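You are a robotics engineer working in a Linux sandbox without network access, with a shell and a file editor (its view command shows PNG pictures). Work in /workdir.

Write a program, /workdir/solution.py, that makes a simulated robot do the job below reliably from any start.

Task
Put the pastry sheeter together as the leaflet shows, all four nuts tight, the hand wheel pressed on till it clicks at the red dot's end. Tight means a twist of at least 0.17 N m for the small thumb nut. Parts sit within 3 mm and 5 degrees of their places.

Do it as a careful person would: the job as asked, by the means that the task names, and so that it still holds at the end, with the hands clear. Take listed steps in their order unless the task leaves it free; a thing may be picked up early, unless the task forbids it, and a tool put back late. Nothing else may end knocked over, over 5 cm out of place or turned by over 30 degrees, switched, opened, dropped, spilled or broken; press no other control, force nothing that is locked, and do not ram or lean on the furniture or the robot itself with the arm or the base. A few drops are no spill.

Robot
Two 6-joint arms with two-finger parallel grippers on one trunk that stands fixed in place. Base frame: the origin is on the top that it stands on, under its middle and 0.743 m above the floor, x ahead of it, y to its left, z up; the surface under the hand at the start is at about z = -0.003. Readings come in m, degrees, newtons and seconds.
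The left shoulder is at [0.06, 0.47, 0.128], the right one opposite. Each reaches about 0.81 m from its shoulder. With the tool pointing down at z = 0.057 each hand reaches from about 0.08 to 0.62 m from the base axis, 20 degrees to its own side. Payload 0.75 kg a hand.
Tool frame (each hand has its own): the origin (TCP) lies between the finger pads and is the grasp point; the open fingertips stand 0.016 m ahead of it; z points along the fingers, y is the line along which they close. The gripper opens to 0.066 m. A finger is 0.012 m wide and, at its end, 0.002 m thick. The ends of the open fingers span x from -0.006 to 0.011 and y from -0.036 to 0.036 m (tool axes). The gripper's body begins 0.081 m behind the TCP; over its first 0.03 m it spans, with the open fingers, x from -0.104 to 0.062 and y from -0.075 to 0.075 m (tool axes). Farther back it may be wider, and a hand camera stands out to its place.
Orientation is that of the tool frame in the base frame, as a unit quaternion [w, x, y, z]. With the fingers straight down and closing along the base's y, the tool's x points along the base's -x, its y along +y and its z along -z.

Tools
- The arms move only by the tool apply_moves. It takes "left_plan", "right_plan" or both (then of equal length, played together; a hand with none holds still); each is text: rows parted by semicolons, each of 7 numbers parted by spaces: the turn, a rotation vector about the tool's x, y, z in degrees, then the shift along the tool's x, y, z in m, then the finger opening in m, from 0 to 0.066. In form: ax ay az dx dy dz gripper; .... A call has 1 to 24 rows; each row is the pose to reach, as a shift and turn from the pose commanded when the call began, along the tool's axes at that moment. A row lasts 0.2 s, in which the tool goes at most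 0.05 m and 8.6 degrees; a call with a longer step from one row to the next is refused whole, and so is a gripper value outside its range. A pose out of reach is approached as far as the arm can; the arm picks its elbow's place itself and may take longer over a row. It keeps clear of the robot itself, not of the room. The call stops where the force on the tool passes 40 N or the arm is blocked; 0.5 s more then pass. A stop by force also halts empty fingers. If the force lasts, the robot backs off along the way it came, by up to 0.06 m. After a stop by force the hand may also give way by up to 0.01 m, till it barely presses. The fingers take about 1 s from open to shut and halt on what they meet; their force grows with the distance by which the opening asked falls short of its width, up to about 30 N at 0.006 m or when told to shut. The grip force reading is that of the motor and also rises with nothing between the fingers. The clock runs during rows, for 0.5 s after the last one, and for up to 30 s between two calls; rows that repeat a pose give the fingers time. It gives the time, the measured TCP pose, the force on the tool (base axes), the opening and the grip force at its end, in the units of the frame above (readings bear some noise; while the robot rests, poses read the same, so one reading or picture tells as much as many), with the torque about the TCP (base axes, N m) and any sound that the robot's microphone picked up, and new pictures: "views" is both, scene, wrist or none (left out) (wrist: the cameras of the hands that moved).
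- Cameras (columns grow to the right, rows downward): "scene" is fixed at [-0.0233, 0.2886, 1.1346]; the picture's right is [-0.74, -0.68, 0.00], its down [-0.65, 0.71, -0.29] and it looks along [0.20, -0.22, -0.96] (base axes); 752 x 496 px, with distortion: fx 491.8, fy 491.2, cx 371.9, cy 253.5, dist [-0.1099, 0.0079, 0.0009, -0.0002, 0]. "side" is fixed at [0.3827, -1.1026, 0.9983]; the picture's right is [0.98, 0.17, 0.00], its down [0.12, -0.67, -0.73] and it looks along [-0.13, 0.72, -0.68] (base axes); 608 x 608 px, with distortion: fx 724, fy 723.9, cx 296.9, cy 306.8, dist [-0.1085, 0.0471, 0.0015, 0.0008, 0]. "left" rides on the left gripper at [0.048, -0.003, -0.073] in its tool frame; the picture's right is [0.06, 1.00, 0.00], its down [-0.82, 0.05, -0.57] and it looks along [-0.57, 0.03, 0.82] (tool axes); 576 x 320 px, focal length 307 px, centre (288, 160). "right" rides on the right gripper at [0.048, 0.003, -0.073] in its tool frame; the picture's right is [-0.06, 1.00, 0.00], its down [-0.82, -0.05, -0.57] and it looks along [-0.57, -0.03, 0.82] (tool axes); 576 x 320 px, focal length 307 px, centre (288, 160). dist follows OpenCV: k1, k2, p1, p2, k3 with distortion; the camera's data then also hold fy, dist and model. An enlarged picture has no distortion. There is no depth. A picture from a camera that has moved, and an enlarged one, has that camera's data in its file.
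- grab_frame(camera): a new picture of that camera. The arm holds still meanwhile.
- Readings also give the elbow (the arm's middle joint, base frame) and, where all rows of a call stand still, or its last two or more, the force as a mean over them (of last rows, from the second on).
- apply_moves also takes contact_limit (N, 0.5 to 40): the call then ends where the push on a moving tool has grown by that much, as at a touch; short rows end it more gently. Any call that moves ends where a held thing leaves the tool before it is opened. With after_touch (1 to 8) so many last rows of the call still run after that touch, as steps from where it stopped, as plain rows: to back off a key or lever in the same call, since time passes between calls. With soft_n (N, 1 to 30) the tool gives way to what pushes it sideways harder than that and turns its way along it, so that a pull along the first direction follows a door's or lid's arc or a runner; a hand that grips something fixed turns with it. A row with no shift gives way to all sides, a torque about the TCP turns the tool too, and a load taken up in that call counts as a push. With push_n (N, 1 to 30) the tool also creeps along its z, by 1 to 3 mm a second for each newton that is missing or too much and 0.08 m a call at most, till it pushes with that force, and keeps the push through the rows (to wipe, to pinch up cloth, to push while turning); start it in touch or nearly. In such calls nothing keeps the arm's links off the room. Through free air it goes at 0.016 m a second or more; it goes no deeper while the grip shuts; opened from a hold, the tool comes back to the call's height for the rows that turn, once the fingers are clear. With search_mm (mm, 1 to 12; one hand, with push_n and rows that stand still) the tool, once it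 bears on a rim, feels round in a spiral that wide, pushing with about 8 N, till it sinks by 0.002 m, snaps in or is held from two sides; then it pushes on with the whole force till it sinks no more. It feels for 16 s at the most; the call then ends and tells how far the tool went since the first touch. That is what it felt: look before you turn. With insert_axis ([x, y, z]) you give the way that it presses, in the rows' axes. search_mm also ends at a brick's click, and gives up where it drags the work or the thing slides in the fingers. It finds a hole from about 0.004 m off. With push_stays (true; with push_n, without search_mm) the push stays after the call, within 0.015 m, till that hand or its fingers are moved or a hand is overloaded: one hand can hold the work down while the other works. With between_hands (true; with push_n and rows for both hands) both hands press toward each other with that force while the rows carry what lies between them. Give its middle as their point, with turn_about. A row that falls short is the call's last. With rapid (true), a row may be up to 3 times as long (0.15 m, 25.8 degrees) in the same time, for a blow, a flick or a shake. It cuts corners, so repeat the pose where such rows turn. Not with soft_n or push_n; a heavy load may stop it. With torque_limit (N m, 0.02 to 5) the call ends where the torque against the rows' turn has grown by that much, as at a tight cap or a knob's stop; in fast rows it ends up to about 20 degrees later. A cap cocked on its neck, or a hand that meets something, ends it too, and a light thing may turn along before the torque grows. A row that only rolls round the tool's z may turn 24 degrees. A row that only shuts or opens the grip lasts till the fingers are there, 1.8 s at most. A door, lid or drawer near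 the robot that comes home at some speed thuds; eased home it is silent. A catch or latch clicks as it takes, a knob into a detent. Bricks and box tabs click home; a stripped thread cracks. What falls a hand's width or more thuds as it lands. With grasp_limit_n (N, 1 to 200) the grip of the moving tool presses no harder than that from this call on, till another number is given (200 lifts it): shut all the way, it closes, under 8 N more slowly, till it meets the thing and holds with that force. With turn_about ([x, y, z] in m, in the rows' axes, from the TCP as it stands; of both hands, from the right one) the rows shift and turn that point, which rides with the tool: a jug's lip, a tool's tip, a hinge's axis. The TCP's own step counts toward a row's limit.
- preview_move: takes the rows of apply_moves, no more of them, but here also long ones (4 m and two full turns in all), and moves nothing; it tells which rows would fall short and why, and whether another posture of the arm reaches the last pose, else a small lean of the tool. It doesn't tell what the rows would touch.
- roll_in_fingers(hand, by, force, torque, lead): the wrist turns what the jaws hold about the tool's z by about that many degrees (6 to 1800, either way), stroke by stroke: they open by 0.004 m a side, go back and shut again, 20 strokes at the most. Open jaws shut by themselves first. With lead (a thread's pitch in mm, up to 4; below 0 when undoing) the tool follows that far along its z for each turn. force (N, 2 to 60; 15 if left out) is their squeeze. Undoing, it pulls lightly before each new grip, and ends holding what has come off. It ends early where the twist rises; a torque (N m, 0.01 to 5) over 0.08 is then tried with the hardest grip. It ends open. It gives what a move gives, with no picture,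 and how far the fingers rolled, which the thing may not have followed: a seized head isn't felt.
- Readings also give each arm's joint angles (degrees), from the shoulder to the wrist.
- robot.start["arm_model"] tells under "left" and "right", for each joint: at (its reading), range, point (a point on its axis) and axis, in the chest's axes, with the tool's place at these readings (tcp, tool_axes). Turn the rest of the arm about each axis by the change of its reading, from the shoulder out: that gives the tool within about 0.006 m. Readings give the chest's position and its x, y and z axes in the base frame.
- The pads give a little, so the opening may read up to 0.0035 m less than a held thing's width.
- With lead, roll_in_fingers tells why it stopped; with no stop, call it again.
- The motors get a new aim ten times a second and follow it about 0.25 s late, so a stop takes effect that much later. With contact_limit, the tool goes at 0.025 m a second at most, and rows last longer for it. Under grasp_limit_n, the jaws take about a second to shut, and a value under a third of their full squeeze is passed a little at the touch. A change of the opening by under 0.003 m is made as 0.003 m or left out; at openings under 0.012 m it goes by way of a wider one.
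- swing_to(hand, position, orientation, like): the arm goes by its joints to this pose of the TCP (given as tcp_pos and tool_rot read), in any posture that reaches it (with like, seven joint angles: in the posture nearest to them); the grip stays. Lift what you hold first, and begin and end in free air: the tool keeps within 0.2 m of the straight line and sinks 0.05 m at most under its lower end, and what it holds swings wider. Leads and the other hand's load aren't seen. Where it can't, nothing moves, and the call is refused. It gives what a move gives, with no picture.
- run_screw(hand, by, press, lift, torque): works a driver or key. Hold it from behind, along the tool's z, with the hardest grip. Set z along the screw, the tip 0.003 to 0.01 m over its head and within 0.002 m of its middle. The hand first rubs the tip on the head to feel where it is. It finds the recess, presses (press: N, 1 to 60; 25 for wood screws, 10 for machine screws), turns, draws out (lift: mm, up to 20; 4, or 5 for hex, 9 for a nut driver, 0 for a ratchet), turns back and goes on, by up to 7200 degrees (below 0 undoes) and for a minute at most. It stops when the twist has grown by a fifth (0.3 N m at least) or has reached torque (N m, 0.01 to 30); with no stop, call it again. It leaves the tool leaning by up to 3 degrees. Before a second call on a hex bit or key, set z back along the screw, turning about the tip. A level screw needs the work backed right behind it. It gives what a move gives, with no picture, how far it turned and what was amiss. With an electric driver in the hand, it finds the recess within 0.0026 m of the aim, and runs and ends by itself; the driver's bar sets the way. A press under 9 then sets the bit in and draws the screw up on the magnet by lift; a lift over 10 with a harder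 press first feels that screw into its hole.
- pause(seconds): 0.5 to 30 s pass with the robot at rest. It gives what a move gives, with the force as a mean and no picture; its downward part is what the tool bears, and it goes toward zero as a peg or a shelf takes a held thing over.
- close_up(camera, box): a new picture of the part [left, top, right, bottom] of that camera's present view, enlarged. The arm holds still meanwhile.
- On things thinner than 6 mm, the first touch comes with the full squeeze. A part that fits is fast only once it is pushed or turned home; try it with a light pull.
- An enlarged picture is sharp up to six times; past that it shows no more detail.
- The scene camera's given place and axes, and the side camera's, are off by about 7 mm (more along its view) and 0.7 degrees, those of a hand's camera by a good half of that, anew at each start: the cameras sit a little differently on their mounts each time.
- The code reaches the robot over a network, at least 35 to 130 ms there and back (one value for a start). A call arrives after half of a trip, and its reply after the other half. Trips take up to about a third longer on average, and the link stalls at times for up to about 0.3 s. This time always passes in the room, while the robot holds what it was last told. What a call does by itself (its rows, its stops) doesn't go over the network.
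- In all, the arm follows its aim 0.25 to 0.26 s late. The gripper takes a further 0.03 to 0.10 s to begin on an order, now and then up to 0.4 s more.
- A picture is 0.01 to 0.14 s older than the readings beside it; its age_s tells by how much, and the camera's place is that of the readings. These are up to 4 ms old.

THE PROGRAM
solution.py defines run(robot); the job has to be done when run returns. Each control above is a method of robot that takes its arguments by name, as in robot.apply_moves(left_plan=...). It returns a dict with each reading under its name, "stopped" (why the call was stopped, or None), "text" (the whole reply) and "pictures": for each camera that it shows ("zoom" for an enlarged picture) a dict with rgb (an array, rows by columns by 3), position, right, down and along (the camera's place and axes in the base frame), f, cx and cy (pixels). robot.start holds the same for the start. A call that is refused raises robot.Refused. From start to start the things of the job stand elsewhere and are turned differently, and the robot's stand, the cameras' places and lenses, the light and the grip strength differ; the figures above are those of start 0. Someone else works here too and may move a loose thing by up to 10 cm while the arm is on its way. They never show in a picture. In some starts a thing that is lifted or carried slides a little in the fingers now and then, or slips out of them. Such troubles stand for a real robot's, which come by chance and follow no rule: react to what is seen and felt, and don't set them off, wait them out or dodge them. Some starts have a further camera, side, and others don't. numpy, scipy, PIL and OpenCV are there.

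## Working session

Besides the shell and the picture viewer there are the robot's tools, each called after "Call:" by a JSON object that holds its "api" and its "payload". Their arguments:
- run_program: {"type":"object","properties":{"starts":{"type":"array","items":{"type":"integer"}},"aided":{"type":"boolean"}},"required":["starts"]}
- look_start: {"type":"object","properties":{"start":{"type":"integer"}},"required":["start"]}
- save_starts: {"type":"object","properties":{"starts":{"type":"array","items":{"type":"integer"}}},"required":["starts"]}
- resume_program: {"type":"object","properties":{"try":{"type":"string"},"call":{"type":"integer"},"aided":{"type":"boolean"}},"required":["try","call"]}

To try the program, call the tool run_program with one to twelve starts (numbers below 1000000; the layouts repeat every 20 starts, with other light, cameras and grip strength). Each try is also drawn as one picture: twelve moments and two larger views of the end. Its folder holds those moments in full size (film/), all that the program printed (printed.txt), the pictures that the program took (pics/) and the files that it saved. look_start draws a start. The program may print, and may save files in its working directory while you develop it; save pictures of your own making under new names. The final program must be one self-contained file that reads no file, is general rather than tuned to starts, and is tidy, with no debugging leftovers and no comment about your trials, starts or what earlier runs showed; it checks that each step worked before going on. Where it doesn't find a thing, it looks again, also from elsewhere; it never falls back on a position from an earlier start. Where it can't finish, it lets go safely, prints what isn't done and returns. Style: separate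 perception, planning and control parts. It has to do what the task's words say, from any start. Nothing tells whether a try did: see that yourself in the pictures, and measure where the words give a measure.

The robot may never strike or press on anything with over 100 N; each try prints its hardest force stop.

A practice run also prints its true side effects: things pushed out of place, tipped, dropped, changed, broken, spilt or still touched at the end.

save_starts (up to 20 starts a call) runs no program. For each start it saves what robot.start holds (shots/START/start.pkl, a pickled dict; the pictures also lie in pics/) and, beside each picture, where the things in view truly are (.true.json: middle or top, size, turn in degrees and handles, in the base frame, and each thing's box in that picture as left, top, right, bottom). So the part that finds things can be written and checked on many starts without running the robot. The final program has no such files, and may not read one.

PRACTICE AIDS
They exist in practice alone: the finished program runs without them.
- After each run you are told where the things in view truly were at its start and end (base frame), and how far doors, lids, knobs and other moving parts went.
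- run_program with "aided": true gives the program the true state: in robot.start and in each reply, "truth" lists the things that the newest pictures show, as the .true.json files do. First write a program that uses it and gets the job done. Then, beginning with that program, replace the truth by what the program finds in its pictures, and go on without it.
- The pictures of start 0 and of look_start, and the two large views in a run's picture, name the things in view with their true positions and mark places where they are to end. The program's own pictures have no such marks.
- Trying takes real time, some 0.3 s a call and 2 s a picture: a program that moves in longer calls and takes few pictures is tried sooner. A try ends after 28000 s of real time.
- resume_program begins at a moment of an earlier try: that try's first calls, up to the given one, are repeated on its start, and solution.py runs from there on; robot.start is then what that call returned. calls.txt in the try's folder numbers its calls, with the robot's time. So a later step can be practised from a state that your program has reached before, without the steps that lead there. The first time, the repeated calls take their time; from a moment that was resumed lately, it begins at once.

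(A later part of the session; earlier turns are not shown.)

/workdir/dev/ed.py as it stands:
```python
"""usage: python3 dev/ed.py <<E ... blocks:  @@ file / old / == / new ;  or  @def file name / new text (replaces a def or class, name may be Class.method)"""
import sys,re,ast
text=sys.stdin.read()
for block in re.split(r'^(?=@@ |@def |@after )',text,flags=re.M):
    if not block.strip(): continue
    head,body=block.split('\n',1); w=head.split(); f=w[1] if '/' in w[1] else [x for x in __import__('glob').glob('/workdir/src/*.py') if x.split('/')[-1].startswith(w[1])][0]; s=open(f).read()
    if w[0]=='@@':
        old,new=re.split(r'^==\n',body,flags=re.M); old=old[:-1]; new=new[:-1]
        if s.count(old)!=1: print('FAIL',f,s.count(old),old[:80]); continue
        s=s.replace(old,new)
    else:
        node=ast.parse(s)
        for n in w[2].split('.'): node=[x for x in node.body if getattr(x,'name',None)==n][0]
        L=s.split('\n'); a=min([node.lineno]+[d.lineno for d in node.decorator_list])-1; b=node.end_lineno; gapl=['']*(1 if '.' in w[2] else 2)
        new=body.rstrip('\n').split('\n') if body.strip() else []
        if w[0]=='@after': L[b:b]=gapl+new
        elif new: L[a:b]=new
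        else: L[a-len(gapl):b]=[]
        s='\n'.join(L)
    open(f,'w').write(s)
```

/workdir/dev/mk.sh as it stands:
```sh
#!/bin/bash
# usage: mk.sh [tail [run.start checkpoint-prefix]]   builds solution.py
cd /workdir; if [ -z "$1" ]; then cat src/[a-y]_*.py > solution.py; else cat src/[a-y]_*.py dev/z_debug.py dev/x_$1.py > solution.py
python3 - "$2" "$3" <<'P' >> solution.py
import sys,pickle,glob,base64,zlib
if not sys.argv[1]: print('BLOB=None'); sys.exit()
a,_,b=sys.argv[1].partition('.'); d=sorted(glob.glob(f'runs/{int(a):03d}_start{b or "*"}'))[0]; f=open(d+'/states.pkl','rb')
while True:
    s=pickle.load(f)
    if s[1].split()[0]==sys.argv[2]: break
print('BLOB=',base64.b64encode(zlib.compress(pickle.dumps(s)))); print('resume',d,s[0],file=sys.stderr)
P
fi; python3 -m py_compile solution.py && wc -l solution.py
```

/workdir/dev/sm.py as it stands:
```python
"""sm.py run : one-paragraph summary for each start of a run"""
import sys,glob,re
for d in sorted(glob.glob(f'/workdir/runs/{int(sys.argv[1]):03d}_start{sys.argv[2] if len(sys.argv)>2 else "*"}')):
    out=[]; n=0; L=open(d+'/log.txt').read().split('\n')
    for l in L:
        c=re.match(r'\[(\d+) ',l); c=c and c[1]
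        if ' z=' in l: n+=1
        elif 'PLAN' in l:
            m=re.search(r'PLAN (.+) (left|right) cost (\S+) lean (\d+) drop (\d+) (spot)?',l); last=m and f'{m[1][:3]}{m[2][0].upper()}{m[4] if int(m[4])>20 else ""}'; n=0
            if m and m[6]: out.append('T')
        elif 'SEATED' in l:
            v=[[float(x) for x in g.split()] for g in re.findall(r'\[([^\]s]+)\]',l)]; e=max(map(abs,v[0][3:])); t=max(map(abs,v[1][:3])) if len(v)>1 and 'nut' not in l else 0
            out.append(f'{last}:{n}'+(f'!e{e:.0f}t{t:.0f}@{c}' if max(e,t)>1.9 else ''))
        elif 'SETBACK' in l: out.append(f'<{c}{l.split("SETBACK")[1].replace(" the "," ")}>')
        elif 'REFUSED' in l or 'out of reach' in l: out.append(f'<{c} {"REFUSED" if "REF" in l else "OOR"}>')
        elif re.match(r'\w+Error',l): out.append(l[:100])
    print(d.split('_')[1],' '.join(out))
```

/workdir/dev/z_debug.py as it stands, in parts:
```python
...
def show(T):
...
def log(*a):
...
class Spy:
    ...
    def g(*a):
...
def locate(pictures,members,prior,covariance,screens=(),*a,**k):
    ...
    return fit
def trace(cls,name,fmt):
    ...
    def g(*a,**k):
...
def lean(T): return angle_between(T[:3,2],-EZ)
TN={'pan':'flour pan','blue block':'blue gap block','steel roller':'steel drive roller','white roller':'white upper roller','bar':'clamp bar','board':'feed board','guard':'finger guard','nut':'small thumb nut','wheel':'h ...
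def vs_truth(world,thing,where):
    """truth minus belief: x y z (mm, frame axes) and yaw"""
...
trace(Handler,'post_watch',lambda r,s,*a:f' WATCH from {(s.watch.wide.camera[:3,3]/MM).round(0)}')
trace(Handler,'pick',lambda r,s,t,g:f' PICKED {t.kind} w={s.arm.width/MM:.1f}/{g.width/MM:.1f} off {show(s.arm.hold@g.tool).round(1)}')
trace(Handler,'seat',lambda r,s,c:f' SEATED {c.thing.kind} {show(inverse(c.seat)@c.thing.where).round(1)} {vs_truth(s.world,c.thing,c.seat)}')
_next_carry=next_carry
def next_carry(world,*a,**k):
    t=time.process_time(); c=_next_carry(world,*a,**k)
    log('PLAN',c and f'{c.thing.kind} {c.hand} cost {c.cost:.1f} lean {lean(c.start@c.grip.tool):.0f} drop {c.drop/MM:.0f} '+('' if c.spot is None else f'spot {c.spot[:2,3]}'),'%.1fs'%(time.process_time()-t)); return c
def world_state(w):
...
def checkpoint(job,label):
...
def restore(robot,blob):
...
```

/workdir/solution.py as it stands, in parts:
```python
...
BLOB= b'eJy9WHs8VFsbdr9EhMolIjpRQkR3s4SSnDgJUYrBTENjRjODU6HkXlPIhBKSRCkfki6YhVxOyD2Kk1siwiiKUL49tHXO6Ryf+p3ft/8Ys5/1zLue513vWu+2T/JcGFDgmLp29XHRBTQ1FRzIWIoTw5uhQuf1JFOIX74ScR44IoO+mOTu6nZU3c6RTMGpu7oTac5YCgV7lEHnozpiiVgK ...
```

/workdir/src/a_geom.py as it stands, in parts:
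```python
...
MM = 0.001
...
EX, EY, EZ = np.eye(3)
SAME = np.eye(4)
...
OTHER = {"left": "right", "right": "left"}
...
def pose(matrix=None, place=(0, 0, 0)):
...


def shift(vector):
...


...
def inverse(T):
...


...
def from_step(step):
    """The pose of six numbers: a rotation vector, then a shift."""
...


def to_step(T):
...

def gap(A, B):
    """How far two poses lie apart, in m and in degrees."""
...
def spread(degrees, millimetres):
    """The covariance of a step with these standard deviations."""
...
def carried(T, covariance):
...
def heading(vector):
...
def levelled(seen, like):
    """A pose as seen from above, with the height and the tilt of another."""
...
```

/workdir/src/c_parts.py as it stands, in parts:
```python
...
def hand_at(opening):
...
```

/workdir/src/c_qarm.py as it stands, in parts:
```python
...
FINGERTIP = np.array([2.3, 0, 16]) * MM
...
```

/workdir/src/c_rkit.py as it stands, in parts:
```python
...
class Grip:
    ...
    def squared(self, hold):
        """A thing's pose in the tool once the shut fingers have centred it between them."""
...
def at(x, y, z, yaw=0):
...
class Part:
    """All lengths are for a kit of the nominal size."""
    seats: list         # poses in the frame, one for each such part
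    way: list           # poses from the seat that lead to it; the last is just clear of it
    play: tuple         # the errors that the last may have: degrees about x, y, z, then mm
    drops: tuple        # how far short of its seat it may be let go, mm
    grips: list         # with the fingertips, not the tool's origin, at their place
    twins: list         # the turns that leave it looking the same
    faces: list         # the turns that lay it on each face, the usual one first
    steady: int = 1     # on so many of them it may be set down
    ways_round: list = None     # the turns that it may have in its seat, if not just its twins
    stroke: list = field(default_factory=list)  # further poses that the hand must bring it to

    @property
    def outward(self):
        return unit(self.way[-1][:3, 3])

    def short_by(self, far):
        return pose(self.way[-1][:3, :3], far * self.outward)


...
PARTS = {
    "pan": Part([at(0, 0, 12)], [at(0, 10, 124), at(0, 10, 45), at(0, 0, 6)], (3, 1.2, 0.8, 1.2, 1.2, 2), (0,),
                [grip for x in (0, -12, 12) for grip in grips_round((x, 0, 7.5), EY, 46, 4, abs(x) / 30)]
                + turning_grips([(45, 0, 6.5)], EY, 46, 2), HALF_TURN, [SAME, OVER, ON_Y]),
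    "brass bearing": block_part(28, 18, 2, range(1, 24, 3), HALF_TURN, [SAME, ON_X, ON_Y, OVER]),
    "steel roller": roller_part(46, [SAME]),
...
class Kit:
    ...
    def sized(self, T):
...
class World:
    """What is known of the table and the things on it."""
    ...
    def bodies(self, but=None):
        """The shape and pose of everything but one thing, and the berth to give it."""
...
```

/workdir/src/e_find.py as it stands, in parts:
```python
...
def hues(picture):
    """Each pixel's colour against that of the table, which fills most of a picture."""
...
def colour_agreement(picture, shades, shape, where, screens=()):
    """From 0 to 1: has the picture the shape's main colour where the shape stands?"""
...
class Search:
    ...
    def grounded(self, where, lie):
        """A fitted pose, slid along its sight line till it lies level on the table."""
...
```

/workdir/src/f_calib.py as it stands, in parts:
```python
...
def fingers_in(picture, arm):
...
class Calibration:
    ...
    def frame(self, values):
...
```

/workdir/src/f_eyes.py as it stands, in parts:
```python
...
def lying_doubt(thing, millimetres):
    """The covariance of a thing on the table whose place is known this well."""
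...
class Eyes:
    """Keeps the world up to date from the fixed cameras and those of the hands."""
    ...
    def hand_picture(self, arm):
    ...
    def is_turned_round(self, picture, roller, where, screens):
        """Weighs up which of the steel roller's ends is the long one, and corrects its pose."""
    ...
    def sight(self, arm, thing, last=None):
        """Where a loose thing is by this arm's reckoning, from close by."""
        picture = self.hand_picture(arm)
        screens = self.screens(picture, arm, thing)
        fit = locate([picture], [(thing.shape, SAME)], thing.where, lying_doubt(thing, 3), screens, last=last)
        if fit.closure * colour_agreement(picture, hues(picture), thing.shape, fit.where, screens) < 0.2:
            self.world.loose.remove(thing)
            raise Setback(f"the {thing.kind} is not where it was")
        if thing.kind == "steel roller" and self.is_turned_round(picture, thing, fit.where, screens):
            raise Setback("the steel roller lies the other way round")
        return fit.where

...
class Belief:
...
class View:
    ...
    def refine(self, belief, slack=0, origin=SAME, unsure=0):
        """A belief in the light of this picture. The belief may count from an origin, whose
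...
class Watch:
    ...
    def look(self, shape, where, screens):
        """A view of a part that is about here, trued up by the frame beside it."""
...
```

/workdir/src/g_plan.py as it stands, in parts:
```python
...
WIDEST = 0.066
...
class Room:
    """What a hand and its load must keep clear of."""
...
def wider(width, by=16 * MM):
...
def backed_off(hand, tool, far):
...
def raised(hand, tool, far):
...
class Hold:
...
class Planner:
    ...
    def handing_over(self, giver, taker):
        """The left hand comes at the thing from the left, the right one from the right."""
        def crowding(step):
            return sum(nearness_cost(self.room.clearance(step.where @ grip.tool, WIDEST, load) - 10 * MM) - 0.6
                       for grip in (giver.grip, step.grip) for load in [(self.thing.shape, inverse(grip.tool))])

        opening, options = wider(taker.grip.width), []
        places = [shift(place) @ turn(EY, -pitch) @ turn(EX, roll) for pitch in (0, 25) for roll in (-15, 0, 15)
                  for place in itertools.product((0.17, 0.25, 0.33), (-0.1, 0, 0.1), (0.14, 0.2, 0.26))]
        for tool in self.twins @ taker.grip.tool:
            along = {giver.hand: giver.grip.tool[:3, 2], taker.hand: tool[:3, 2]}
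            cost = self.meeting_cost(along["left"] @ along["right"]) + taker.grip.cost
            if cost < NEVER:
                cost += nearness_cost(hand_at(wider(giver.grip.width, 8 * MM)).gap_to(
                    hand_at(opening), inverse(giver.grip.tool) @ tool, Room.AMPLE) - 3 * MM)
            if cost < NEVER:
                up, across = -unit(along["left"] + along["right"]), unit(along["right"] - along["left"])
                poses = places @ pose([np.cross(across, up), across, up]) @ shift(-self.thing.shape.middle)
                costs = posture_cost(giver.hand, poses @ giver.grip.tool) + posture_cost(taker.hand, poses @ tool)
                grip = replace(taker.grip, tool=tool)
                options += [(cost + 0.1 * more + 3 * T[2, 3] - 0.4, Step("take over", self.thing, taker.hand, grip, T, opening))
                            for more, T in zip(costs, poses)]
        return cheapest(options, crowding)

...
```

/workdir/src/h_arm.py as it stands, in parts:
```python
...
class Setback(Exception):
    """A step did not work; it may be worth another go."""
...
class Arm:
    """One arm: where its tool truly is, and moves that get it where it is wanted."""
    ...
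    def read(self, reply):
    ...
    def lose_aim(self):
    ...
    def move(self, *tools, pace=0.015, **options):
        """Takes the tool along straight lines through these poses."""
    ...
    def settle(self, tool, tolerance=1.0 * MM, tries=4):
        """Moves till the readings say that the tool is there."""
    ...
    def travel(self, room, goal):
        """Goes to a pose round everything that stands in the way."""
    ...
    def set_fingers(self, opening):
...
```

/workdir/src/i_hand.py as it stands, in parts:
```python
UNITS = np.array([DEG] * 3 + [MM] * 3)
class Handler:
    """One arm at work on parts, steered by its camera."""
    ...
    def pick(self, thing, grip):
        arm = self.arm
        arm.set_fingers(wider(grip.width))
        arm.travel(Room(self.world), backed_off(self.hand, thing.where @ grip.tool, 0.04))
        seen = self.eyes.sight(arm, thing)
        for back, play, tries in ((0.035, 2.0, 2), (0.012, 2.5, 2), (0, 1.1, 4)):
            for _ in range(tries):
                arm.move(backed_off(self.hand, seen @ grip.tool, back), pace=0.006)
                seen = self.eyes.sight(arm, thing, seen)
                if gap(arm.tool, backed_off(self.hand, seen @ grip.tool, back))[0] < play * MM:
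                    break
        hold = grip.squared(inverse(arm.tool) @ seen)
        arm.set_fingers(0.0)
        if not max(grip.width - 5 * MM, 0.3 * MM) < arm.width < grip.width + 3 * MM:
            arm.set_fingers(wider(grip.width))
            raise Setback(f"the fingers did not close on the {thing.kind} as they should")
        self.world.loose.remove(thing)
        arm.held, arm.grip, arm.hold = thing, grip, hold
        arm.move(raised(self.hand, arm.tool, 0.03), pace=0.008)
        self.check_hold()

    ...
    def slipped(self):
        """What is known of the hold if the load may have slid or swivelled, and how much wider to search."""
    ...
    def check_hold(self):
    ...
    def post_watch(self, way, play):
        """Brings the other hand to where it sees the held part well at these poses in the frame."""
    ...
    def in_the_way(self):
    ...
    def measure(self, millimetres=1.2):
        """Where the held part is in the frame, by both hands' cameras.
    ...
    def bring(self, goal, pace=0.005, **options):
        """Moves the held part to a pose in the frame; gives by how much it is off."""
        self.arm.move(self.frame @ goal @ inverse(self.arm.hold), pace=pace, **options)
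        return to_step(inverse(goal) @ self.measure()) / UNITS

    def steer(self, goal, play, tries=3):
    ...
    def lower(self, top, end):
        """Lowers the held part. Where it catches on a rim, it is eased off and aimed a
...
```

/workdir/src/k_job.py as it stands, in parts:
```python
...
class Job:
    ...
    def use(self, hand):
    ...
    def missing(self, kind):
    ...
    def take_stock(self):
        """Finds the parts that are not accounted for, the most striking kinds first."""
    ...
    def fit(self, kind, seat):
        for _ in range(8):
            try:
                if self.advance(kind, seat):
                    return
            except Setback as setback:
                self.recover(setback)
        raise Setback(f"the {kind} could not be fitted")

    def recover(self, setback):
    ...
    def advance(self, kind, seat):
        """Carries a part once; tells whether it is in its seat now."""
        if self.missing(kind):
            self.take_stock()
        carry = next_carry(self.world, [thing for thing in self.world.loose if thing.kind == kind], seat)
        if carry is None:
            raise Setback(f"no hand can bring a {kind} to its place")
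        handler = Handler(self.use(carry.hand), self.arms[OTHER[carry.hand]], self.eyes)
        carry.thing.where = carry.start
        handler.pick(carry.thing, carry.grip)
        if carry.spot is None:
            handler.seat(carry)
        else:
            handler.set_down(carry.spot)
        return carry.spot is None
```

```bash
cd /workdir && python3 dev/ed.py <<'E'
@@ c_rkit
        grips = [Grip(self.sized(grip.tool) @ shift(-FINGERTIP), grip.width * self.scale, grip.cost)
                 for grip in PARTS[kind].grips]
==
        grips = [replace(grip, tool=self.sized(grip.tool) @ shift(-FINGERTIP), width=grip.width * self.scale)
                 for grip in PARTS[kind].grips]
@after c_rkit World.assembly
    def forget(self, thing):
        self.loose = [other for other in self.loose if other is not thing]
@def f_eyes Eyes.screens
    def screens(self, picture, arm, but):
        other = self.arms[OTHER[arm.hand]]
        screens = [(hand_at(other.width), other.tool, 3 * MM)] + fingers_in(picture, arm)
        if other.held not in (but, None):
            screens.append((other.held.shape, other.tool @ other.hold, 3 * MM))
        return screens + [(shape, where, 0.0) for shape, where, _ in self.world.bodies(but)]
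@def f_eyes Eyes.sight
    def sight(self, arm, thing, doubt, last=None):
        """Where a loose thing is by this arm's reckoning, from close by."""
        picture = self.hand_picture(arm)
        screens = self.screens(picture, arm, thing)
        fit = locate([picture], [(thing.shape, SAME)], thing.where, doubt, screens, last=last)
        if fit.closure * colour_agreement(picture, hues(picture), thing.shape, fit.where, screens) < 0.2:
            self.world.forget(thing)
            raise Setback(f"the {thing.kind} is not where it was")
        if thing.kind == "steel roller" and self.is_turned_round(picture, thing, fit.where, screens):
            raise Setback("the steel roller lies the other way round")
        return fit.where
@def i_hand Handler.__init__
    def __init__(self, arm, other, eyes):
        self.arm, self.hand, self.other, self.eyes, self.world = arm, arm.hand, other, eyes, eyes.world
        self.frame = None       # by this arm's reckoning
        self.twin = SAME        # how the held part is to be turned against its seat
        self.hold_doubt = self.watch = None

    def room(self):
        return Room(self.world, more=self.other.bodies())

    def hold(self):
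        """The hold to plan from: the intended one, unless the load has slipped."""
        arm = self.arm
        far, degrees = gap(arm.hold, inverse(arm.grip.tool))
        as_meant = far < 2.5 * MM and degrees < 5
        return Hold(self.hand, arm.grip if as_meant else replace(arm.grip, tool=inverse(arm.hold)))
@def i_hand Handler.pick
    def grasp(self, step, doubt, short_of):
        """Closes in on a thing by sight, and shuts the fingers on it."""
        arm, thing, grip = self.arm, step.thing, step.grip
        seen = self.eyes.sight(arm, thing, doubt)
        for back, play, tries in ((0.035, 2.0, 2), (0.012, 2.5, 2), (0, 1.1, 4)):
            for _ in range(tries):
                arm.move(short_of(seen @ grip.tool, back), pace=0.006)
                seen = self.eyes.sight(arm, thing, doubt, seen)
                if gap(arm.tool, short_of(seen @ grip.tool, back))[0] < play * MM:
                    break
        hold = grip.squared(inverse(arm.tool) @ seen)
        arm.set_fingers(0.0)
        if not max(grip.width - 5 * MM, 0.3 * MM) < arm.width < grip.width + 3 * MM:
            arm.set_fingers(step.opening)
            raise Setback(f"the fingers did not close on the {thing.kind} as they should")
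        self.world.forget(thing)
        arm.held, arm.grip, arm.hold = thing, grip, hold

    def pick_up(self, step):
        arm, thing = self.arm, step.thing
        thing.where = step.where
        arm.set_fingers(step.opening)
        arm.travel(self.room(), backed_off(self.hand, thing.where @ step.grip.tool, 0.04))
        self.grasp(step, lying_doubt(thing, 3), functools.partial(backed_off, self.hand))
        arm.move(raised(self.hand, arm.tool, 0.03), pace=0.008)
        self.check_hold()

    def offer(self, step):
        self.arm.travel(self.room(), step.where @ inverse(self.arm.hold))
        self.check_hold()
        step.thing.where = self.arm.tool @ self.arm.hold

    def take_over(self, step):
        arm, giver, thing = self.arm, self.other, step.thing
        arm.set_fingers(step.opening)
        room = Room(self.world, more=giver.bodies(berth=5 * MM) + [(thing.shape, thing.where, 3 * MM)])
        arm.travel(room, drawn_back(thing.where @ step.grip.tool, 0.04))
        self.grasp(step, spread(2, 3), drawn_back)
        giver.let_go(8 * MM)
        giver.move(drawn_back(giver.tool, 0.04), pace=0.008)
        self.check_hold()
@def i_hand Handler.let_go
@def i_hand Handler.set_down
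    def set_down(self, step):
        arm, spot = self.arm, step.where
        arm.travel(self.room(), raised(self.hand, spot @ inverse(arm.hold), 0.025))
        self.check_hold()
        arm.settle(shift(5 * MM * EZ) @ spot @ inverse(arm.hold))
        arm.move(shift(-2 * MM * EZ) @ spot @ inverse(arm.hold), pace=0.002, touching=True)
        step.thing.where = levelled(arm.tool @ arm.hold, spot)
        arm.let_go(step.opening - step.grip.width)
        self.world.loose.append(step.thing)
        arm.move(backed_off(self.hand, arm.tool, 0.04))
@@ i_hand
        scenes = [(self.frame @ T, arm.bodies(self.frame @ T @ inverse(arm.hold), 0.03)) for T in way]
==
        scenes = [(self.frame @ T @ self.twin, arm.bodies(self.tool_for(T), 0.03)) for T in way]
@def i_hand Handler.bring
    def tool_for(self, goal):
        return self.frame @ goal @ self.twin @ inverse(self.arm.hold)

    def bring(self, goal, pace=0.005, **options):
        """Moves the held part to a pose in the frame; gives by how much it is off."""
        self.arm.move(self.tool_for(goal), pace=pace, **options)
        return to_step(inverse(goal) @ self.measure() @ inverse(self.twin)) / UNITS
@def i_hand Handler.seat
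    def line_up(self, step):
        """Brings the held part to just clear of its seat; gives that pose."""
        part = PARTS[step.thing.kind]
        self.frame, self.twin = self.world.frame.where, step.twin
        way = [step.where @ self.world.kit.sized(T) for T in part.way]
        self.arm.travel(self.room(), self.tool_for(way[0]))
        self.post_watch(way + [step.where @ part.short_by(step.drop)], part.play)
        self.measure(2.5)
        for goal in way[:-1]:
            self.steer(goal, np.multiply(part.play, 1.5) + 1)
        self.steer(way[-1], part.play)
        return way[-1]

    def seat(self, step):
        arm, thing, seat = self.arm, step.thing, step.where @ step.twin
        top, end = self.line_up(step), step.where @ PARTS[thing.kind].short_by(step.drop)
        self.lower(top, end)
        arm.let_go(5 * MM)
        arm.move(raised(self.hand, arm.tool, gap(top, end)[0] + 0.02), pace=0.01)
        arm.set_fingers(WIDEST)
        view = self.watch.look(thing.shape, seat, self.in_the_way())
        thing.where = view.refine(Belief(seat, spread(1.5, (1, 1.5, 2))), spread(1.5, 2)).where
        self.world.seated.append(thing)
@after h_arm Arm.set_fingers
    def let_go(self, by):
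        self.set_fingers(wider(self.width, by + 2 * MM))
        self.held = None
@after g_plan raised
def drawn_back(tool, far):
    return tool @ shift(-far * EZ)
@@ k_job
        self.eyes = Eyes(robot, self.world, self.arms)
==
        self.eyes = Eyes(robot, self.world, self.arms)
        self.handlers = {hand: Handler(arm, self.arms[OTHER[hand]], self.eyes) for hand, arm in self.arms.items()}
@@ k_job
        if world.leaflet:
            world.leaflet.where = search.grounded(eyes.corrections["scene"] @ world.leaflet.where, SAME)

==

@@ f_eyes
            search.view.camera = correction @ search.view.camera
==
            search.view.camera = correction @ search.view.camera
            if leaflet and name == "scene":
                leaflet.where, leaflet.doubt = search.grounded(correction @ leaflet.where, SAME), 6.0
@@ f_eyes
        where = self.world.frame.where
        doubt = carried(inverse(where) @ search.view.camera, spread(0.6, 6))
==
        where, leaflet = self.world.frame.where, self.world.leaflet
        doubt = carried(inverse(where) @ search.view.camera, spread(0.6, 6))
@def k_job Job.fit
    def fit(self, kind, seat):
        for _ in range(20):
            try:
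                if self.advance(kind, seat):
                    return
            except Setback as setback:
                self.recover(setback)
        raise Setback(f"the {kind} could not be fitted")
@def k_job Job.advance
    def plan(self, kind, seat):
        starts = [(handler.arm.held, handler.hold()) for handler in self.handlers.values() if handler.arm.held]
        if not starts:
            if self.missing(kind):
                self.take_stock()
            starts = [(thing, thing.where) for thing in self.world.loose if thing.kind == kind]
        step = next_step(self.world, starts, seat)
        if step is None:
            raise Setback(f"no hand can bring a {kind} to its place")
        return step

    def advance(self, kind, seat):
        """Takes a part one step further; tells whether it is in its seat now."""
        step = self.plan(kind, seat)
        handler = self.handlers[step.hand]
        if step.action == "take over":
            self.use(OTHER[step.hand])
            self.handlers[OTHER[step.hand]].offer(step)
        else:
            self.use(step.hand)
        {"pick up": handler.pick_up, "set down": handler.set_down, "take over": handler.take_over,
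         "seat": handler.seat}[step.action](step)
        return step.action == "seat"
@@ dev/z_debug.py
trace(Handler,'pick',lambda r,s,t,g:f' PICKED {t.kind} w={s.arm.width/MM:.1f}/{g.width/MM:.1f} off {show(s.arm.hold@g.tool).round(1)}')
trace(Handler,'seat',lambda r,s,c:f' SEATED {c.thing.kind} {show(inverse(c.seat)@c.thing.where).round(1)} {vs_truth(s.world,c.thing,c.seat)}')
_next_carry=next_carry
def next_carry(world,*a,**k):
    t=time.process_time(); c=_next_carry(world,*a,**k)
    log('PLAN',c and f'{c.thing.kind} {c.hand} cost {c.cost:.1f} lean {lean(c.start@c.grip.tool):.0f} drop {c.drop/MM:.0f} '+('' if c.spot is None else f'spot {c.spot[:2,3]}'),'%.1fs'%(time.process_time()-t)); return c
==
for n in ('pick_up','take_over'): trace(Handler,n,lambda r,s,c:f' PICKED {c.thing.kind} w={s.arm.width/MM:.1f}/{c.grip.width/MM:.1f} off {show(s.arm.hold@c.grip.tool).round(1)}')
trace(Handler,'seat',lambda r,s,c:f' SEATED {c.thing.kind} {show(inverse(c.where@c.twin)@c.thing.where).round(1)} {vs_truth(s.world,c.thing,c.where)}')
_next_step=next_step
def next_step(world,*a,**k):
    t=time.process_time(); c=_next_step(world,*a,**k)
    log('PLAN',c and f'{c.action}: {c.thing.kind} {c.hand} lean {lean((world.frame.where@c.where@c.twin if c.action=="seat" else c.where)@c.grip.tool):.0f} drop {c.drop/MM:.0f} at {c.where[:3,3]}','%.1fs'%(time.process_time()-t)); return c
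@@ dev/z_debug.py
{vs_truth(s.world,s.arm.held,goal@from_step(r*UNITS))}')
==
{vs_truth(s.world,s.arm.held,goal@from_step(r*UNITS)@s.twin)}')
@@ dev/sm.py
            m=re.search(r'PLAN (.+) (left|right) cost (\S+) lean (\d+) drop (\d+) (spot)?',l); last=m and f'{m[1][:3]}{m[2][0].upper()}{m[4] if int(m[4])>20 else ""}'; n=0
            if m and m[6]: out.append('T')
==
            m=re.search(r'PLAN (.+): (.+) (left|right) lean (\d+)',l); last=m and f'{m[2][:3]}{m[3][0].upper()}{m[4] if int(m[4])>20 else ""}'; n=0
            if m and m[1] in ('set down','take over'): out.append('T' if m[1][0]=='s' else 'H')
E
cat > dev/x_nut.py <<'E'
def run(robot):
    robot=Spy(robot)
    try:
        job=restore(robot,BLOB); w=job.world
        steps=[(kind,w.kit.sized(seat)) for kind,part in PARTS.items() for seat in part.seats]
        for kind,seat in steps[len(w.seated):14]:
            job.fit(kind,seat); checkpoint(job,f'{len(w.seated)} {kind}')
        for mode,(kind,seat) in zip(('own','api'),steps[14:16]):
            while True:
                c=job.plan(kind,seat)
                if c.action=='seat': break
                job.advance(kind,seat)
            arm=job.use(c.hand); h=job.handlers[c.hand]; h.line_up(c)
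            for z in (8,6,4,2,0): e=h.bring(seat@at(0,0,z),0.002,touching=True); hz=z+e[5]
            def height():
                b=h.watch.look(c.thing.shape,seat@at(0,0,hz),h.in_the_way()).refine(Belief(seat@at(0,0,hz),spread(2,(.7,.7,2))),spread(1,2)); return show(inverse(seat)@b.where)
            h.bring(seat@at(0,0,hz-1),0.002,touching=True)
            arm.held=None; W=arm.width
            tool=lambda a,z:h.tool_for(seat@at(0,0,z,a))
            if mode=='own':
                a=0
                for i in range(30):
                    st=arm.move(*[tool(x,hz-1) for x in np.linspace(a,-55,int((a+55)/6.5)+2)[1:]],touching=True,torque_limit=0.25)
                    M=arm.moment; got=heading((inverse(h.frame)@arm.tool@arm.hold@inverse(h.twin))[:3,0]); F=arm.force
                    arm.set_fingers(W+8*MM); e=height(); hz=e[5]; log(f' stroke {i} to {got:.0f} M {M} F {F.round(0)} nut {e.round(1)}')
                    if st: break
                    a=55; arm.move(*[tool(x,hz) for x in np.linspace(got,a,18)[1:]]); arm.set_fingers(0)
            else:
                for i in range(5):
                    r=arm.read(robot.roll_in_fingers(hand=c.hand,by=720,torque=0.3,lead=1.0)); e=height(); hz=e[5]; log(f' roll {i} M {arm.moment} nut {e.round(1)}',[k for k in r if not k.startswith(('left','right'))])
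                    if hz<0.3 and i: break
                arm.lose_aim()
            arm.move(raised(c.hand,arm.tool,0.04)); c.thing.where=seat; w.seated.append(c.thing)
    except Exception: log(traceback.format_exc())
E
dev/mk.sh go; cat dev/layouts.txt | head -22 | cut -c1-150
```

```text
2564 solution.py
START 0 ['scene', 'right', 'left', 'side'] [0.2815, 0.0636, 0.2655] [0.2892, -0.2039, 0.3108] [0.0002, -0.0, 0.1282] [-0.0233  0.2886  1.1346] 491.8 (
    black bearing [0.407, -0.314, 0.008] [0.018, 0.032, 0.023] 71.0 0 [-0.003, 0.02]
    black bearing [0.543, -0.331, 0.008] [0.018, 0.032, 0.023] 10.0 0 [-0.003, 0.02]
    blue gap block [0.141, -0.154, 0.015] [0.018, 0.032, 0.036] 168.0 0 [-0.003, 0.033]
    blue gap block [0.263, -0.53, 0.015] [0.018, 0.032, 0.036] 116.0 0 [-0.003, 0.033]
    brass bearing [0.226, -0.429, 0.005] [0.018, 0.032, 0.017] -28.0 0 [-0.003, 0.014]
    brass bearing [0.403, -0.157, 0.005] [0.018, 0.032, 0.017] -148.0 0 [-0.003, 0.014]
    clamp bar [0.307, -0.167, 0.002] [0.017, 0.073, 0.009] -83.0 0 [-0.003, 0.006]
    clamp bar [0.461, -0.159, 0.002] [0.017, 0.073, 0.009] -179.0 0 [-0.003, 0.006]
    feed board [0.362, 0.475, 0.02] [0.112, 0.052, 0.047] -165.0 0 [-0.003, 0.044]
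    feed board [0.48, 0.247, 0.02] [0.112, 0.052, 0.047] 91.0 0 [-0.003, 0.044]
    finger guard [0.141, -0.023, 0.019] [0.146, 0.004, 0.033] -101.0 0 [0.002, 0.035]
    flour pan [0.368, 0.251, 0.003] [0.139, 0.043, 0.012] 101.0 0 [-0.003, 0.009]
    sheeter frame [0.304, 0.019, 0.057] [0.197, 0.15, 0.121] 77.0 0 [-0.003, 0.118]
    small thumb nut [0.335, -0.232, 0.004] [0.022, 0.022, 0.015] -125.0 0 [-0.003, 0.012]
    steel drive roller [0.111, 0.271, 0.019] [0.034, 0.034, 0.202] -34.0 90 [0.001, 0.037]
    white upper roller [0.171, 0.242, 0.019] [0.034, 0.034, 0.184] 146.0 90 [0.001, 0.037]
START 1 ['scene', 'right', 'left', 'side'] [0.2826, 0.059, 0.2659] [0.2578, -0.1295, 0.2934] [0.0001, 0.0, 0.1279] [-0.1161 -0.3893  1.4362] 619.2 (49
    black bearing [0.447, -0.291, 0.002] [0.019, 0.034, 0.024] -157.0 0 [-0.01, 0.015]
    black bearing [0.456, -0.138, 0.002] [0.019, 0.034, 0.024] -164.0 0 [-0.01, 0.015]
    blue gap block [0.253, -0.225, 0.01] [0.019, 0.034, 0.039] 7.0 0 [-0.01, 0.029]
    blue gap block [0.356, -0.101, 0.01] [0.019, 0.034, 0.039] -111.0 0 [-0.01, 0.029]
```

Call:
{"api": "run_program", "payload": {"starts": [20,21,22], "aided": true}}

```text
start 20: the program ran to its end; ended at 222 s after 147 calls; force stops 0; side effects: sh pan is still touched; picture: runs/028_start20/film.png
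truly, at the start (base frame, m): sheeter frame middle [0.304, 0.019, 0.057], turned 77.0 degrees; flour pan middle [0.368, 0.251, 0.003], turned 101.0 degrees; brass bearing middle [0.403, -0.157, 0.005], turned -148.0 degrees; brass bearing middle [0.226, -0.429, 0.005], turned -28.0 degrees; blue gap block middle [0.141, -0.154, 0.015], turned 168.0 degrees; blue gap block middle [0.263, -0.53, 0.015], turned 116.0 degrees; black bearing middle [0.543, -0.331, 0.008], turned 10.0 degrees; black bearing middle [0.407, -0.314, 0.008], turned 71.0 degrees; steel drive roller middle [0.111, 0.271, 0.019], turned -34.0 degrees; white upper roller middle [0.171, 0.242, 0.019], turned 146.0 degrees; clamp bar middle [0.307, -0.167, 0.002], turned -83.0 degrees; feed board middle [0.48, 0.247, 0.02], turned 91.0 degrees; clamp bar middle [0.461, -0.159, 0.002], turned -179.0 degrees; feed board middle [0.362, 0.475, 0.02], turned -165.0 degrees; finger guard middle [0.141, -0.023, 0.019], turned -101.0 degrees; small thumb nut middle [0.335, -0.232, 0.004], turned -125.0 degrees
truly, at the end (base frame, m): sheeter frame middle [0.304, 0.019, 0.057], turned 77.0 degrees; flour pan middle [0.368, 0.251, 0.032], turned 101.0 degrees; brass bearing middle [0.403, -0.157, 0.005], turned -148.0 degrees; brass bearing middle [0.226, -0.429, 0.005], turned -28.0 degrees; blue gap block middle [0.141, -0.154, 0.015], turned 168.0 degrees; blue gap block middle [0.263, -0.53, 0.015], turned 116.0 degrees; black bearing middle [0.543, -0.331, 0.008], turned 10.0 degrees; black bearing middle [0.407, -0.314, 0.008], turned 71.0 degrees; steel drive roller middle [0.111, 0.271, 0.019], turned -34.0 degrees; white upper roller middle [0.171, 0.242, 0.019], turned 146.0 degrees; clamp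 bar middle [0.307, -0.167, 0.002], turned -83.0 degrees; feed board middle [0.48, 0.247, 0.02], turned 91.0 degrees; clamp bar middle [0.461, -0.159, 0.002], turned -179.0 degrees; feed board middle [0.362, 0.475, 0.02], turned -165.0 degrees; finger guard middle [0.141, -0.023, 0.019], turned -101.0 degrees; small thumb nut middle [0.335, -0.232, 0.004], turned -125.0 degrees

start 21: the program ran to its end; ended at 237 s after 145 calls; force stops 0; side effects: sh pan is still touched; picture: runs/028_start21/film.png
truly, at the start (base frame, m): sheeter frame middle [0.367, 0.045, 0.055], turned -95.0 degrees; flour pan middle [0.399, 0.253, -0.003], turned -116.0 degrees; brass bearing middle [0.109, -0.15, -0.001], turned 117.0 degrees; brass bearing middle [0.311, -0.362, -0.001], turned 164.0 degrees; blue gap block middle [0.253, -0.225, 0.01], turned 7.0 degrees; blue gap block middle [0.356, -0.101, 0.01], turned -111.0 degrees; black bearing middle [0.447, -0.291, 0.002], turned -157.0 degrees; black bearing middle [0.456, -0.138, 0.002], turned -164.0 degrees; steel drive roller middle [0.178, 0.279, 0.014], turned 25.0 degrees; white upper roller middle [0.238, 0.318, 0.014], turned -155.0 degrees; clamp bar middle [0.387, -0.442, -0.005], turned 156.0 degrees; feed board middle [0.578, 0.25, 0.015], turned 103.0 degrees; clamp bar middle [0.485, -0.055, -0.005], turned 154.0 degrees; feed board middle [0.59, 0.414, 0.015], turned -18.0 degrees; finger guard middle [0.194, -0.032, 0.014], turned -103.0 degrees; small thumb nut middle [0.448, -0.208, -0.002], turned -105.0 degrees
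truly, at the end (base frame, m): sheeter frame middle [0.367, 0.045, 0.055], turned -95.0 degrees; flour pan middle [0.398, 0.254, 0.027], turned -116.0 degrees; brass bearing middle [0.109, -0.15, -0.001], turned 117.0 degrees; brass bearing middle [0.311, -0.362, -0.001], turned 164.0 degrees; blue gap block middle [0.253, -0.225, 0.01], turned 7.0 degrees; blue gap block middle [0.356, -0.101, 0.01], turned -111.0 degrees; black bearing middle [0.447, -0.291, 0.002], turned -157.0 degrees; black bearing middle [0.456, -0.138, 0.002], turned -164.0 degrees; steel drive roller middle [0.178, 0.279, 0.014], turned 25.0 degrees; white upper roller middle [0.238, 0.318, 0.014], turned -155.0 degrees; clamp bar middle [0.387, -0.442, -0.005], turned 156.0 degrees; feed board middle [0.578, 0.25, 0.015], turned 103.0 degrees; clamp bar middle [0.485, -0.055, -0.005], turned 154.0 degrees; feed board middle [0.59, 0.414, 0.015], turned -18.0 degrees; finger guard middle [0.194, -0.032, 0.014], turned -103.0 degrees; small thumb nut middle [0.448, -0.208, -0.002], turned -105.0 degrees

start 22: the program ran to its end; ended at 233 s after 139 calls; force stops 0; side effects: sh pan is still touched; picture: runs/028_start22/film.png
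truly, at the start (base frame, m): sheeter frame middle [0.231, 0.03, 0.057], turned -90.0 degrees; flour pan middle [-0.048, 0.152, 0.003], turned -37.0 degrees; brass bearing middle [0.026, -0.091, 0.005], turned 126.0 degrees; brass bearing middle [0.354, -0.073, 0.005], turned -93.0 degrees; blue gap block middle [0.006, -0.174, 0.015], turned 25.0 degrees; blue gap block middle [0.109, -0.092, 0.015], turned 44.0 degrees; black bearing middle [0.337, -0.127, 0.008], turned -75.0 degrees; black bearing middle [0.367, -0.303, 0.008], turned -124.0 degrees; steel drive roller middle [0.16, 0.262, 0.019], turned -8.0 degrees; white upper roller middle [0.224, 0.262, 0.019], turned -8.0 degrees; clamp bar middle [0.178, -0.123, 0.002], turned -61.0 degrees; feed board middle [0.4, 0.254, 0.02], turned -2.0 degrees; clamp bar middle [0.226, -0.253, 0.002], turned -49.0 degrees; feed board middle [0.448, 0.424, 0.02], turned -3.0 degrees; finger guard middle [0.121, 0.051, 0.019], turned -92.0 degrees; small thumb nut middle [0.224, -0.187, 0.004], turned 40.0 degrees
truly, at the end (base frame, m): sheeter frame middle [0.231, 0.03, 0.057], turned -90.0 degrees; flour pan middle [-0.049, 0.15, 0.032], turned -37.0 degrees; brass bearing middle [0.026, -0.091, 0.005], turned 126.0 degrees; brass bearing middle [0.354, -0.073, 0.005], turned -93.0 degrees; blue gap block middle [0.006, -0.174, 0.015], turned 25.0 degrees; blue gap block middle [0.109, -0.092, 0.015], turned 44.0 degrees; black bearing middle [0.337, -0.127, 0.008], turned -75.0 degrees; black bearing middle [0.367, -0.303, 0.008], turned -124.0 degrees; steel drive roller middle [0.16, 0.262, 0.019], turned -8.0 degrees; white upper roller middle [0.224, 0.262, 0.019], turned -8.0 degrees; clamp bar middle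 [0.178, -0.123, 0.002], turned -61.0 degrees; feed board middle [0.4, 0.254, 0.02], turned -2.0 degrees; clamp bar middle [0.226, -0.253, 0.002], turned -49.0 degrees; feed board middle [0.448, 0.424, 0.02], turned -3.0 degrees; finger guard middle [0.121, 0.051, 0.019], turned -92.0 degrees; small thumb nut middle [0.224, -0.187, 0.004], turned 40.0 degrees
```

```bash
cd /workdir && tail -12 runs/028_start20/log.txt | cut -c1-160
```

```text
  File "solution.py", line 2505, in g
    r=fn(*a,**k); log(fmt(r,*a,**k)); return r
  File "solution.py", line 2174, in pick_up
    self.check_hold()
    ~~~~~~~~~~~~~~~^^
  File "solution.py", line 2205, in check_hold
    view = self.own_view()
  File "solution.py", line 2194, in own_view
    picture, frame = self.eyes.whole(self.hand, arm.mount), inverse(arm.tool) @ self.frame
                                                            ~~~~~~~~~~~~~~~~~~^~~~~~~~~~~~
ValueError: matmul: Input operand 1 does not have enough dimensions (has 0, gufunc core with signature (n?,k),(k,m?)->(n?,m?) requires 1)
```

```bash
cd /workdir && python3 dev/ed.py <<'E'
@@ i_hand
        arm.held, arm.grip, arm.hold = thing, grip, hold
==
        arm.held, arm.grip, arm.hold, self.frame = thing, grip, hold, self.world.frame.where
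E
dev/mk.sh go 28.20 survey
```

```text
2564 solution.pyresume runs/028_start20 128
```

Call:
{"api": "resume_program", "payload": {"try": "028_start20", "call": 128, "aided": true}}

```text
start 20: the program ran to its end; ended at 981 s after 623 calls; force stops 0; side effects: none; picture: runs/029_start20/film.png
truly, at the start (base frame, m): sheeter frame middle [0.304, 0.019, 0.057], turned 77.0 degrees; flour pan middle [0.368, 0.251, 0.003], turned 101.0 degrees; brass bearing middle [0.403, -0.157, 0.005], turned -148.0 degrees; brass bearing middle [0.226, -0.429, 0.005], turned -28.0 degrees; blue gap block middle [0.141, -0.154, 0.015], turned 168.0 degrees; blue gap block middle [0.263, -0.53, 0.015], turned 116.0 degrees; black bearing middle [0.543, -0.331, 0.008], turned 10.0 degrees; black bearing middle [0.407, -0.314, 0.008], turned 71.0 degrees; steel drive roller middle [0.111, 0.271, 0.019], turned -34.0 degrees; white upper roller middle [0.171, 0.242, 0.019], turned 146.0 degrees; clamp bar middle [0.307, -0.167, 0.002], turned -83.0 degrees; feed board middle [0.48, 0.247, 0.02], turned 91.0 degrees; clamp bar middle [0.461, -0.159, 0.002], turned -179.0 degrees; feed board middle [0.362, 0.475, 0.02], turned -165.0 degrees; finger guard middle [0.141, -0.023, 0.019], turned -101.0 degrees; small thumb nut middle [0.335, -0.232, 0.004], turned -125.0 degrees
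truly, at the end (base frame, m): sheeter frame middle [0.304, 0.019, 0.057], turned 77.0 degrees; flour pan middle [0.304, 0.02, 0.016], turned 77.0 degrees; brass bearing middle [0.322, 0.097, 0.033], turned 77.0 degrees; brass bearing middle [0.286, -0.058, 0.033], turned 77.0 degrees; blue gap block middle [0.286, -0.058, 0.06], turned -103.0 degrees; blue gap block middle [0.322, 0.097, 0.06], turned -103.0 degrees; black bearing middle [0.321, 0.097, 0.089], turned -103.0 degrees; black bearing middle [0.287, -0.058, 0.089], turned 77.0 degrees; steel drive roller middle [0.306, 0.029, 0.041], turned 167.0 degrees; white upper roller middle [0.304, 0.019, 0.078], turned -13.0 degrees; clamp bar middle [0.307, -0.167, 0.002], turned -83.0 degrees; feed board middle [0.459, 0.247, 0.02], turned 95.0 degrees; clamp bar middle [0.461, -0.159, 0.002], turned -179.0 degrees; feed board middle [0.26, 0.03, 0.033], turned 77.0 degrees; finger guard middle [0.141, -0.023, 0.019], turned -101.0 degrees; small thumb nut middle [0.335, -0.232, 0.004], turned -125.0 degrees
```

```bash
cd /workdir && python3 dev/sm.py 29; grep CHECKP runs/029*/log.txt | tail -2
```

```text
start20 panL:4 braR:9 T braL:9 steL:3 bluR:8 T bluL:8 whiL:3 blaR:7 T blaL:6 <623 board has slipped out of fingers> boaL:3 <723 no hand can bring a board to its place> <751 no hand can bring a board to its place> <751 no hand can bring a board to its place> <751 no hand can bring a board to its place> <751 no hand can bring a board to its place> <751 no hand can bring a board to its place> <751 no hand can bring a board to its place> <751 no hand can bring a board to its place> <751 no hand can bring a board to its place> <751 no hand can bring a board to its place> <751 no hand can bring a board to its place>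 <751 no hand can bring a board to its place> <751 no hand can bring a board to its place> <751 no hand can bring a board to its place> <751 no hand can bring a board to its place> <751 no hand can bring a board to its place> <751 no hand can bring a board to its place> <751 no hand can bring a board to its place> <751 no hand can bring a board to its place> <751 no hand can bring a board to its place> <751 board could not be fitted>
[608 786s] CHECKPOINT 608 9 black bearing
[691 901s] CHECKPOINT 691 10 board
```

```bash
cd /workdir && awk -F'[][ ]' '$2>=608' runs/029*/log.txt | grep -v "z=\|no hand\|PLAN None" | tr -s ' ' | cut -c1-150 | grep -v "fit#.*frame" | head -70
```

```text
[608 786s] CHECKPOINT 608 9 black bearing
[608 786s] PLAN pick up: board left lean 0 drop 0 at [ 0.47 0.25 -0. ] 0.3s
[613 802s] fit#547 board s=0.85/0.88 n=77 st=0.6 [ 0.14 -0.16 -0. 0.73 0.95 -0.4 ]
[615 804s] fit#548 board s=0.84/0.88 n=78 st=0.4 [-0.03 -0.1 0. 0.86 0.64 -0.26]
[617 805s] fit#549 board s=0.80/0.85 n=79 st=0.8 [ 0.05 -0.4 0.02 1.37 0.69 -0.41]
[619 807s] fit#550 board s=0.81/0.81 n=80 st=0.6 [ 0.07 -0.16 0.01 1.06 0.88 -0.45]
[621 808s] fit#551 board s=0.79/0.79 n=80 st=0.6 [-0.07 -0.22 -0.07 1.28 0.98 -0.16]
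[623 811s] > apply_moves stopped in row 5 (left hand): the held thing left the tool; the commanded pose is now the measured one
[623 811s] SETBACK the board has slipped out of the fingers
[638 823s] fit#553 board s=0.36/0.16 n=72 st=1.8 [ 0.83 -0.29 0.3 9.35 5.87 0.05]
[638 823s] IDENT board 0.15 [444.86 253.41]
[641 826s] fit#554 board s=0.19/0.19 n=99 st=1.5 [-0.01 0.27 -6.85 -4.21 1.91 0.41]
[641 826s] IDENT board 0.17 [443.35 249.05]
[645 834s] fit#555 board s=0.17/0.04 n=149 st=4.2 [ 0.43 0.04 1.14 13.82 34.25 -0.38]
[645 834s] IDENT board 0.03 [-93.84 -66.59]
[648 838s] fit#556 board s=0.21/0.07 n=88 st=5.1 [ 0.81 -0.12 -1.96 28.04 34.6 -0.94]
[648 838s] IDENT board 0.04 [-130.31 -41.03]
[652 848s] fit#557 board s=0.13/0.01 n=76 st=1.1 [ 0.02 -0.11 0.48 7.86 5.6 0.15]
[652 848s] IDENT board 0.00 [-32.54 330.68]
[656 857s] fit#558 board s=0.02/0.02 n=95 st=2.8 [ 0.02 -0.06 2.71 -23.56 -6.8 -0.17]
[656 857s] IDENT board 0.01 [-56. 323.53]
[656 857s] PLAN pick up: board left lean 0 drop 0 at [ 0.35 0.48 -0. ] 0.1s
[660 869s] fit#559 board s=0.83/0.85 n=77 st=0.6 [-0.02 0.31 0.14 0.5 0.04 -0.59]
[662 870s] fit#560 board s=0.83/0.85 n=77 st=0.4 [ 0.02 0.01 0.25 0.27 0.14 -0.49]
[664 872s] fit#561 board s=0.86/0.88 n=78 st=0.6 [ 0.04 -0.28 0.41 0.29 -0.22 -0.56]
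[666 873s] fit#562 board s=0.85/0.84 n=80 st=0.7 [ 0.03 -0.37 0.4 0.55 0.05 -0.48]
[669 876s] fit#563 board s=0.86/0.88 n=66 st=0.6 [-0.05 0.31 -0.2 -0.34 0.04 1.32]
[669 876s] PICKED board w=51.5/52.0 off [ 0. -0. 0.2 0.1 0. -0.7]
[669 876s] PLAN seat: board left lean 0 drop 7 at [0. 0.05 0.01] 0.0s
[672 883s] fit#564 board s=0.87/0.86 n=67 st=0.4 [-0.04 0. -0.29 -0.38 0.1 0.6 ]
[675 888s] WATCH from [-320. 298. 164.]
[677 888s] fit#567 board s=0.79/0.84 n=298 st=1.0 [ 0.25 0.06 0.28 -1.96 0.8 -0.11]
[677 888s] fit#568 board s=0.84/0.84 n=67 st=0.5 [-0.14 0.01 -0.13 0.04 -0.02 -0.17]
[677 888s] fit#569 board s=0.84/0.83 n=67 st=0.3 [-0.18 0.05 -0.29 -0.13 -0. 0.23]
[677 888s] fit#570 board s=0.79/0.84 n=298 st=1.0 [ 0.36 0.01 0.27 -1.85 0.9 -0.27]
[677 888s] fit#571 board s=0.79/0.85 n=298 st=0.6 [ 0.25 0.07 0.03 -2.04 0.95 -0.14]
[680 890s] fit#573 board s=0.80/0.84 n=297 st=0.6 [ 0.13 0.06 0.16 -1.55 0.86 -0.67]
[680 890s] fit#574 board s=0.83/0.80 n=67 st=0.7 [-0.18 0.01 -0.19 0.03 -0.01 -0.14]
[680 890s] fit#575 board s=0.83/0.80 n=67 st=0.3 [-0.22 0.01 -0.29 -0. -0.02 -0.15]
[680 890s] fit#576 board s=0.80/0.84 n=297 st=0.8 [ 0.37 0.04 0.27 -1.5 0.95 -0.54]
[680 890s] fit#577 board s=0.80/0.84 n=297 st=0.5 [ 0.24 0.06 0.03 -1.6 0.99 -0.69]
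[683 893s] fit#579 board s=0.76/0.76 n=290 st=0.7 [ 0.17 0.1 0.04 -1.49 0.77 -0.75]
[683 893s] fit#580 board s=0.82/0.75 n=67 st=0.7 [-0.1 -0.1 -0.18 0.12 0.07 -0.14]
[683 893s] fit#581 board s=0.82/0.76 n=67 st=0.3 [ 0.14 -0.15 -0.27 0.17 0.17 -0.24]
[683 893s] fit#582 board s=0.76/0.76 n=290 st=0.9 [ 0.18 0.24 0.2 -1.6 0.67 -0.57]
[683 893s] fit#583 board s=0.76/0.75 n=290 st=0.5 [ 0.32 0.11 -0.02 -1.52 0.88 -0.76]
[686 895s] fit#585 board s=0.71/0.68 n=283 st=0.7 [ 0.09 0.11 0.04 -1.73 1.03 -1.01]
[686 895s] fit#586 board s=0.72/0.65 n=67 st=1.0 [-0.06 -0.21 -0.15 0.21 0.06 -0.19]
[686 895s] fit#587 board s=0.78/0.72 n=68 st=0.6 [ 0.35 -1.1 0.02 0.88 0.04 -1.02]
[686 895s] fit#588 board s=0.71/0.69 n=284 st=1.9 [ 0.05 1.16 -0.06 -2.39 0.98 -0.15]
[686 895s] fit#589 board s=0.71/0.68 n=284 st=0.5 [ 0.3 0.12 -0.01 -1.77 1.13 -1.03]
[690 900s] fit#590 board s=0.78/0.77 n=283 st=0.8 [ 0.42 0.14 0.11 -2.39 1.97 -0.73]
[690 900s] SEATED board [ 0.4 0.1 0.1 -0.2 0.2 0.3] T[ 0.8 -0.2 -0.3 0. ]
[691 901s] CHECKPOINT 691 10 board
[706 918s] fit#592 board s=0.27/0.04 n=226 st=1.8 [-0.88 -0.04 0.21 -5.58 -8.96 -0.56]
[706 918s] IDENT board 0.03 [475.01 245.24]
[709 921s] fit#593 board s=0.31/0.07 n=225 st=2.8 [-1.8 -0.19 -0.32 7.14 2.71 0.01]
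[709 921s] IDENT board 0.06 [471.66 252.1 ]
[713 930s] fit#594 board s=0.21/0.20 n=269 st=5.4 [ 0.48 0.68 -3.85 -1.31 45.53 2. ]
[713 930s] IDENT board 0.15 [-108.79 62.07]
[716 934s] fit#595 board s=0.25/0.18 n=282 st=4.5 [-0.01 0.24 3.7 8.27 38.71 0.47]
[716 934s] IDENT board 0.13 [-147.29 71.28]
[720 943s] fit#596 board s=0.37/0.16 n=71 st=6.1 [ -0.27 -0.09 1.43 -21.31 -50.58 0.41]
[720 943s] IDENT board 0.00 [ 522.26 -188.81]
[723 946s] fit#597 board s=0.48/0.48 n=144 st=2.4 [ -0.1 -0.35 0.22 -14.27 16.07 -0.03]
[723 946s] IDENT board 0.00 [ 506.42 -203.33]
[737 956s] fit#599 board s=0.27/0.22 n=220 st=2.1 [ 0.5 0.45 -0.15 0.01 16.54 0.37]
[737 956s] IDENT board 0.21 [437.41 245.8 ]
[740 959s] fit#600 board s=0.22/0.14 n=213 st=1.3 [-0.04 -0.08 0.04 -2.98 -8. -1.15]
[740 959s] IDENT board 0.13 [445.64 243.52]
```

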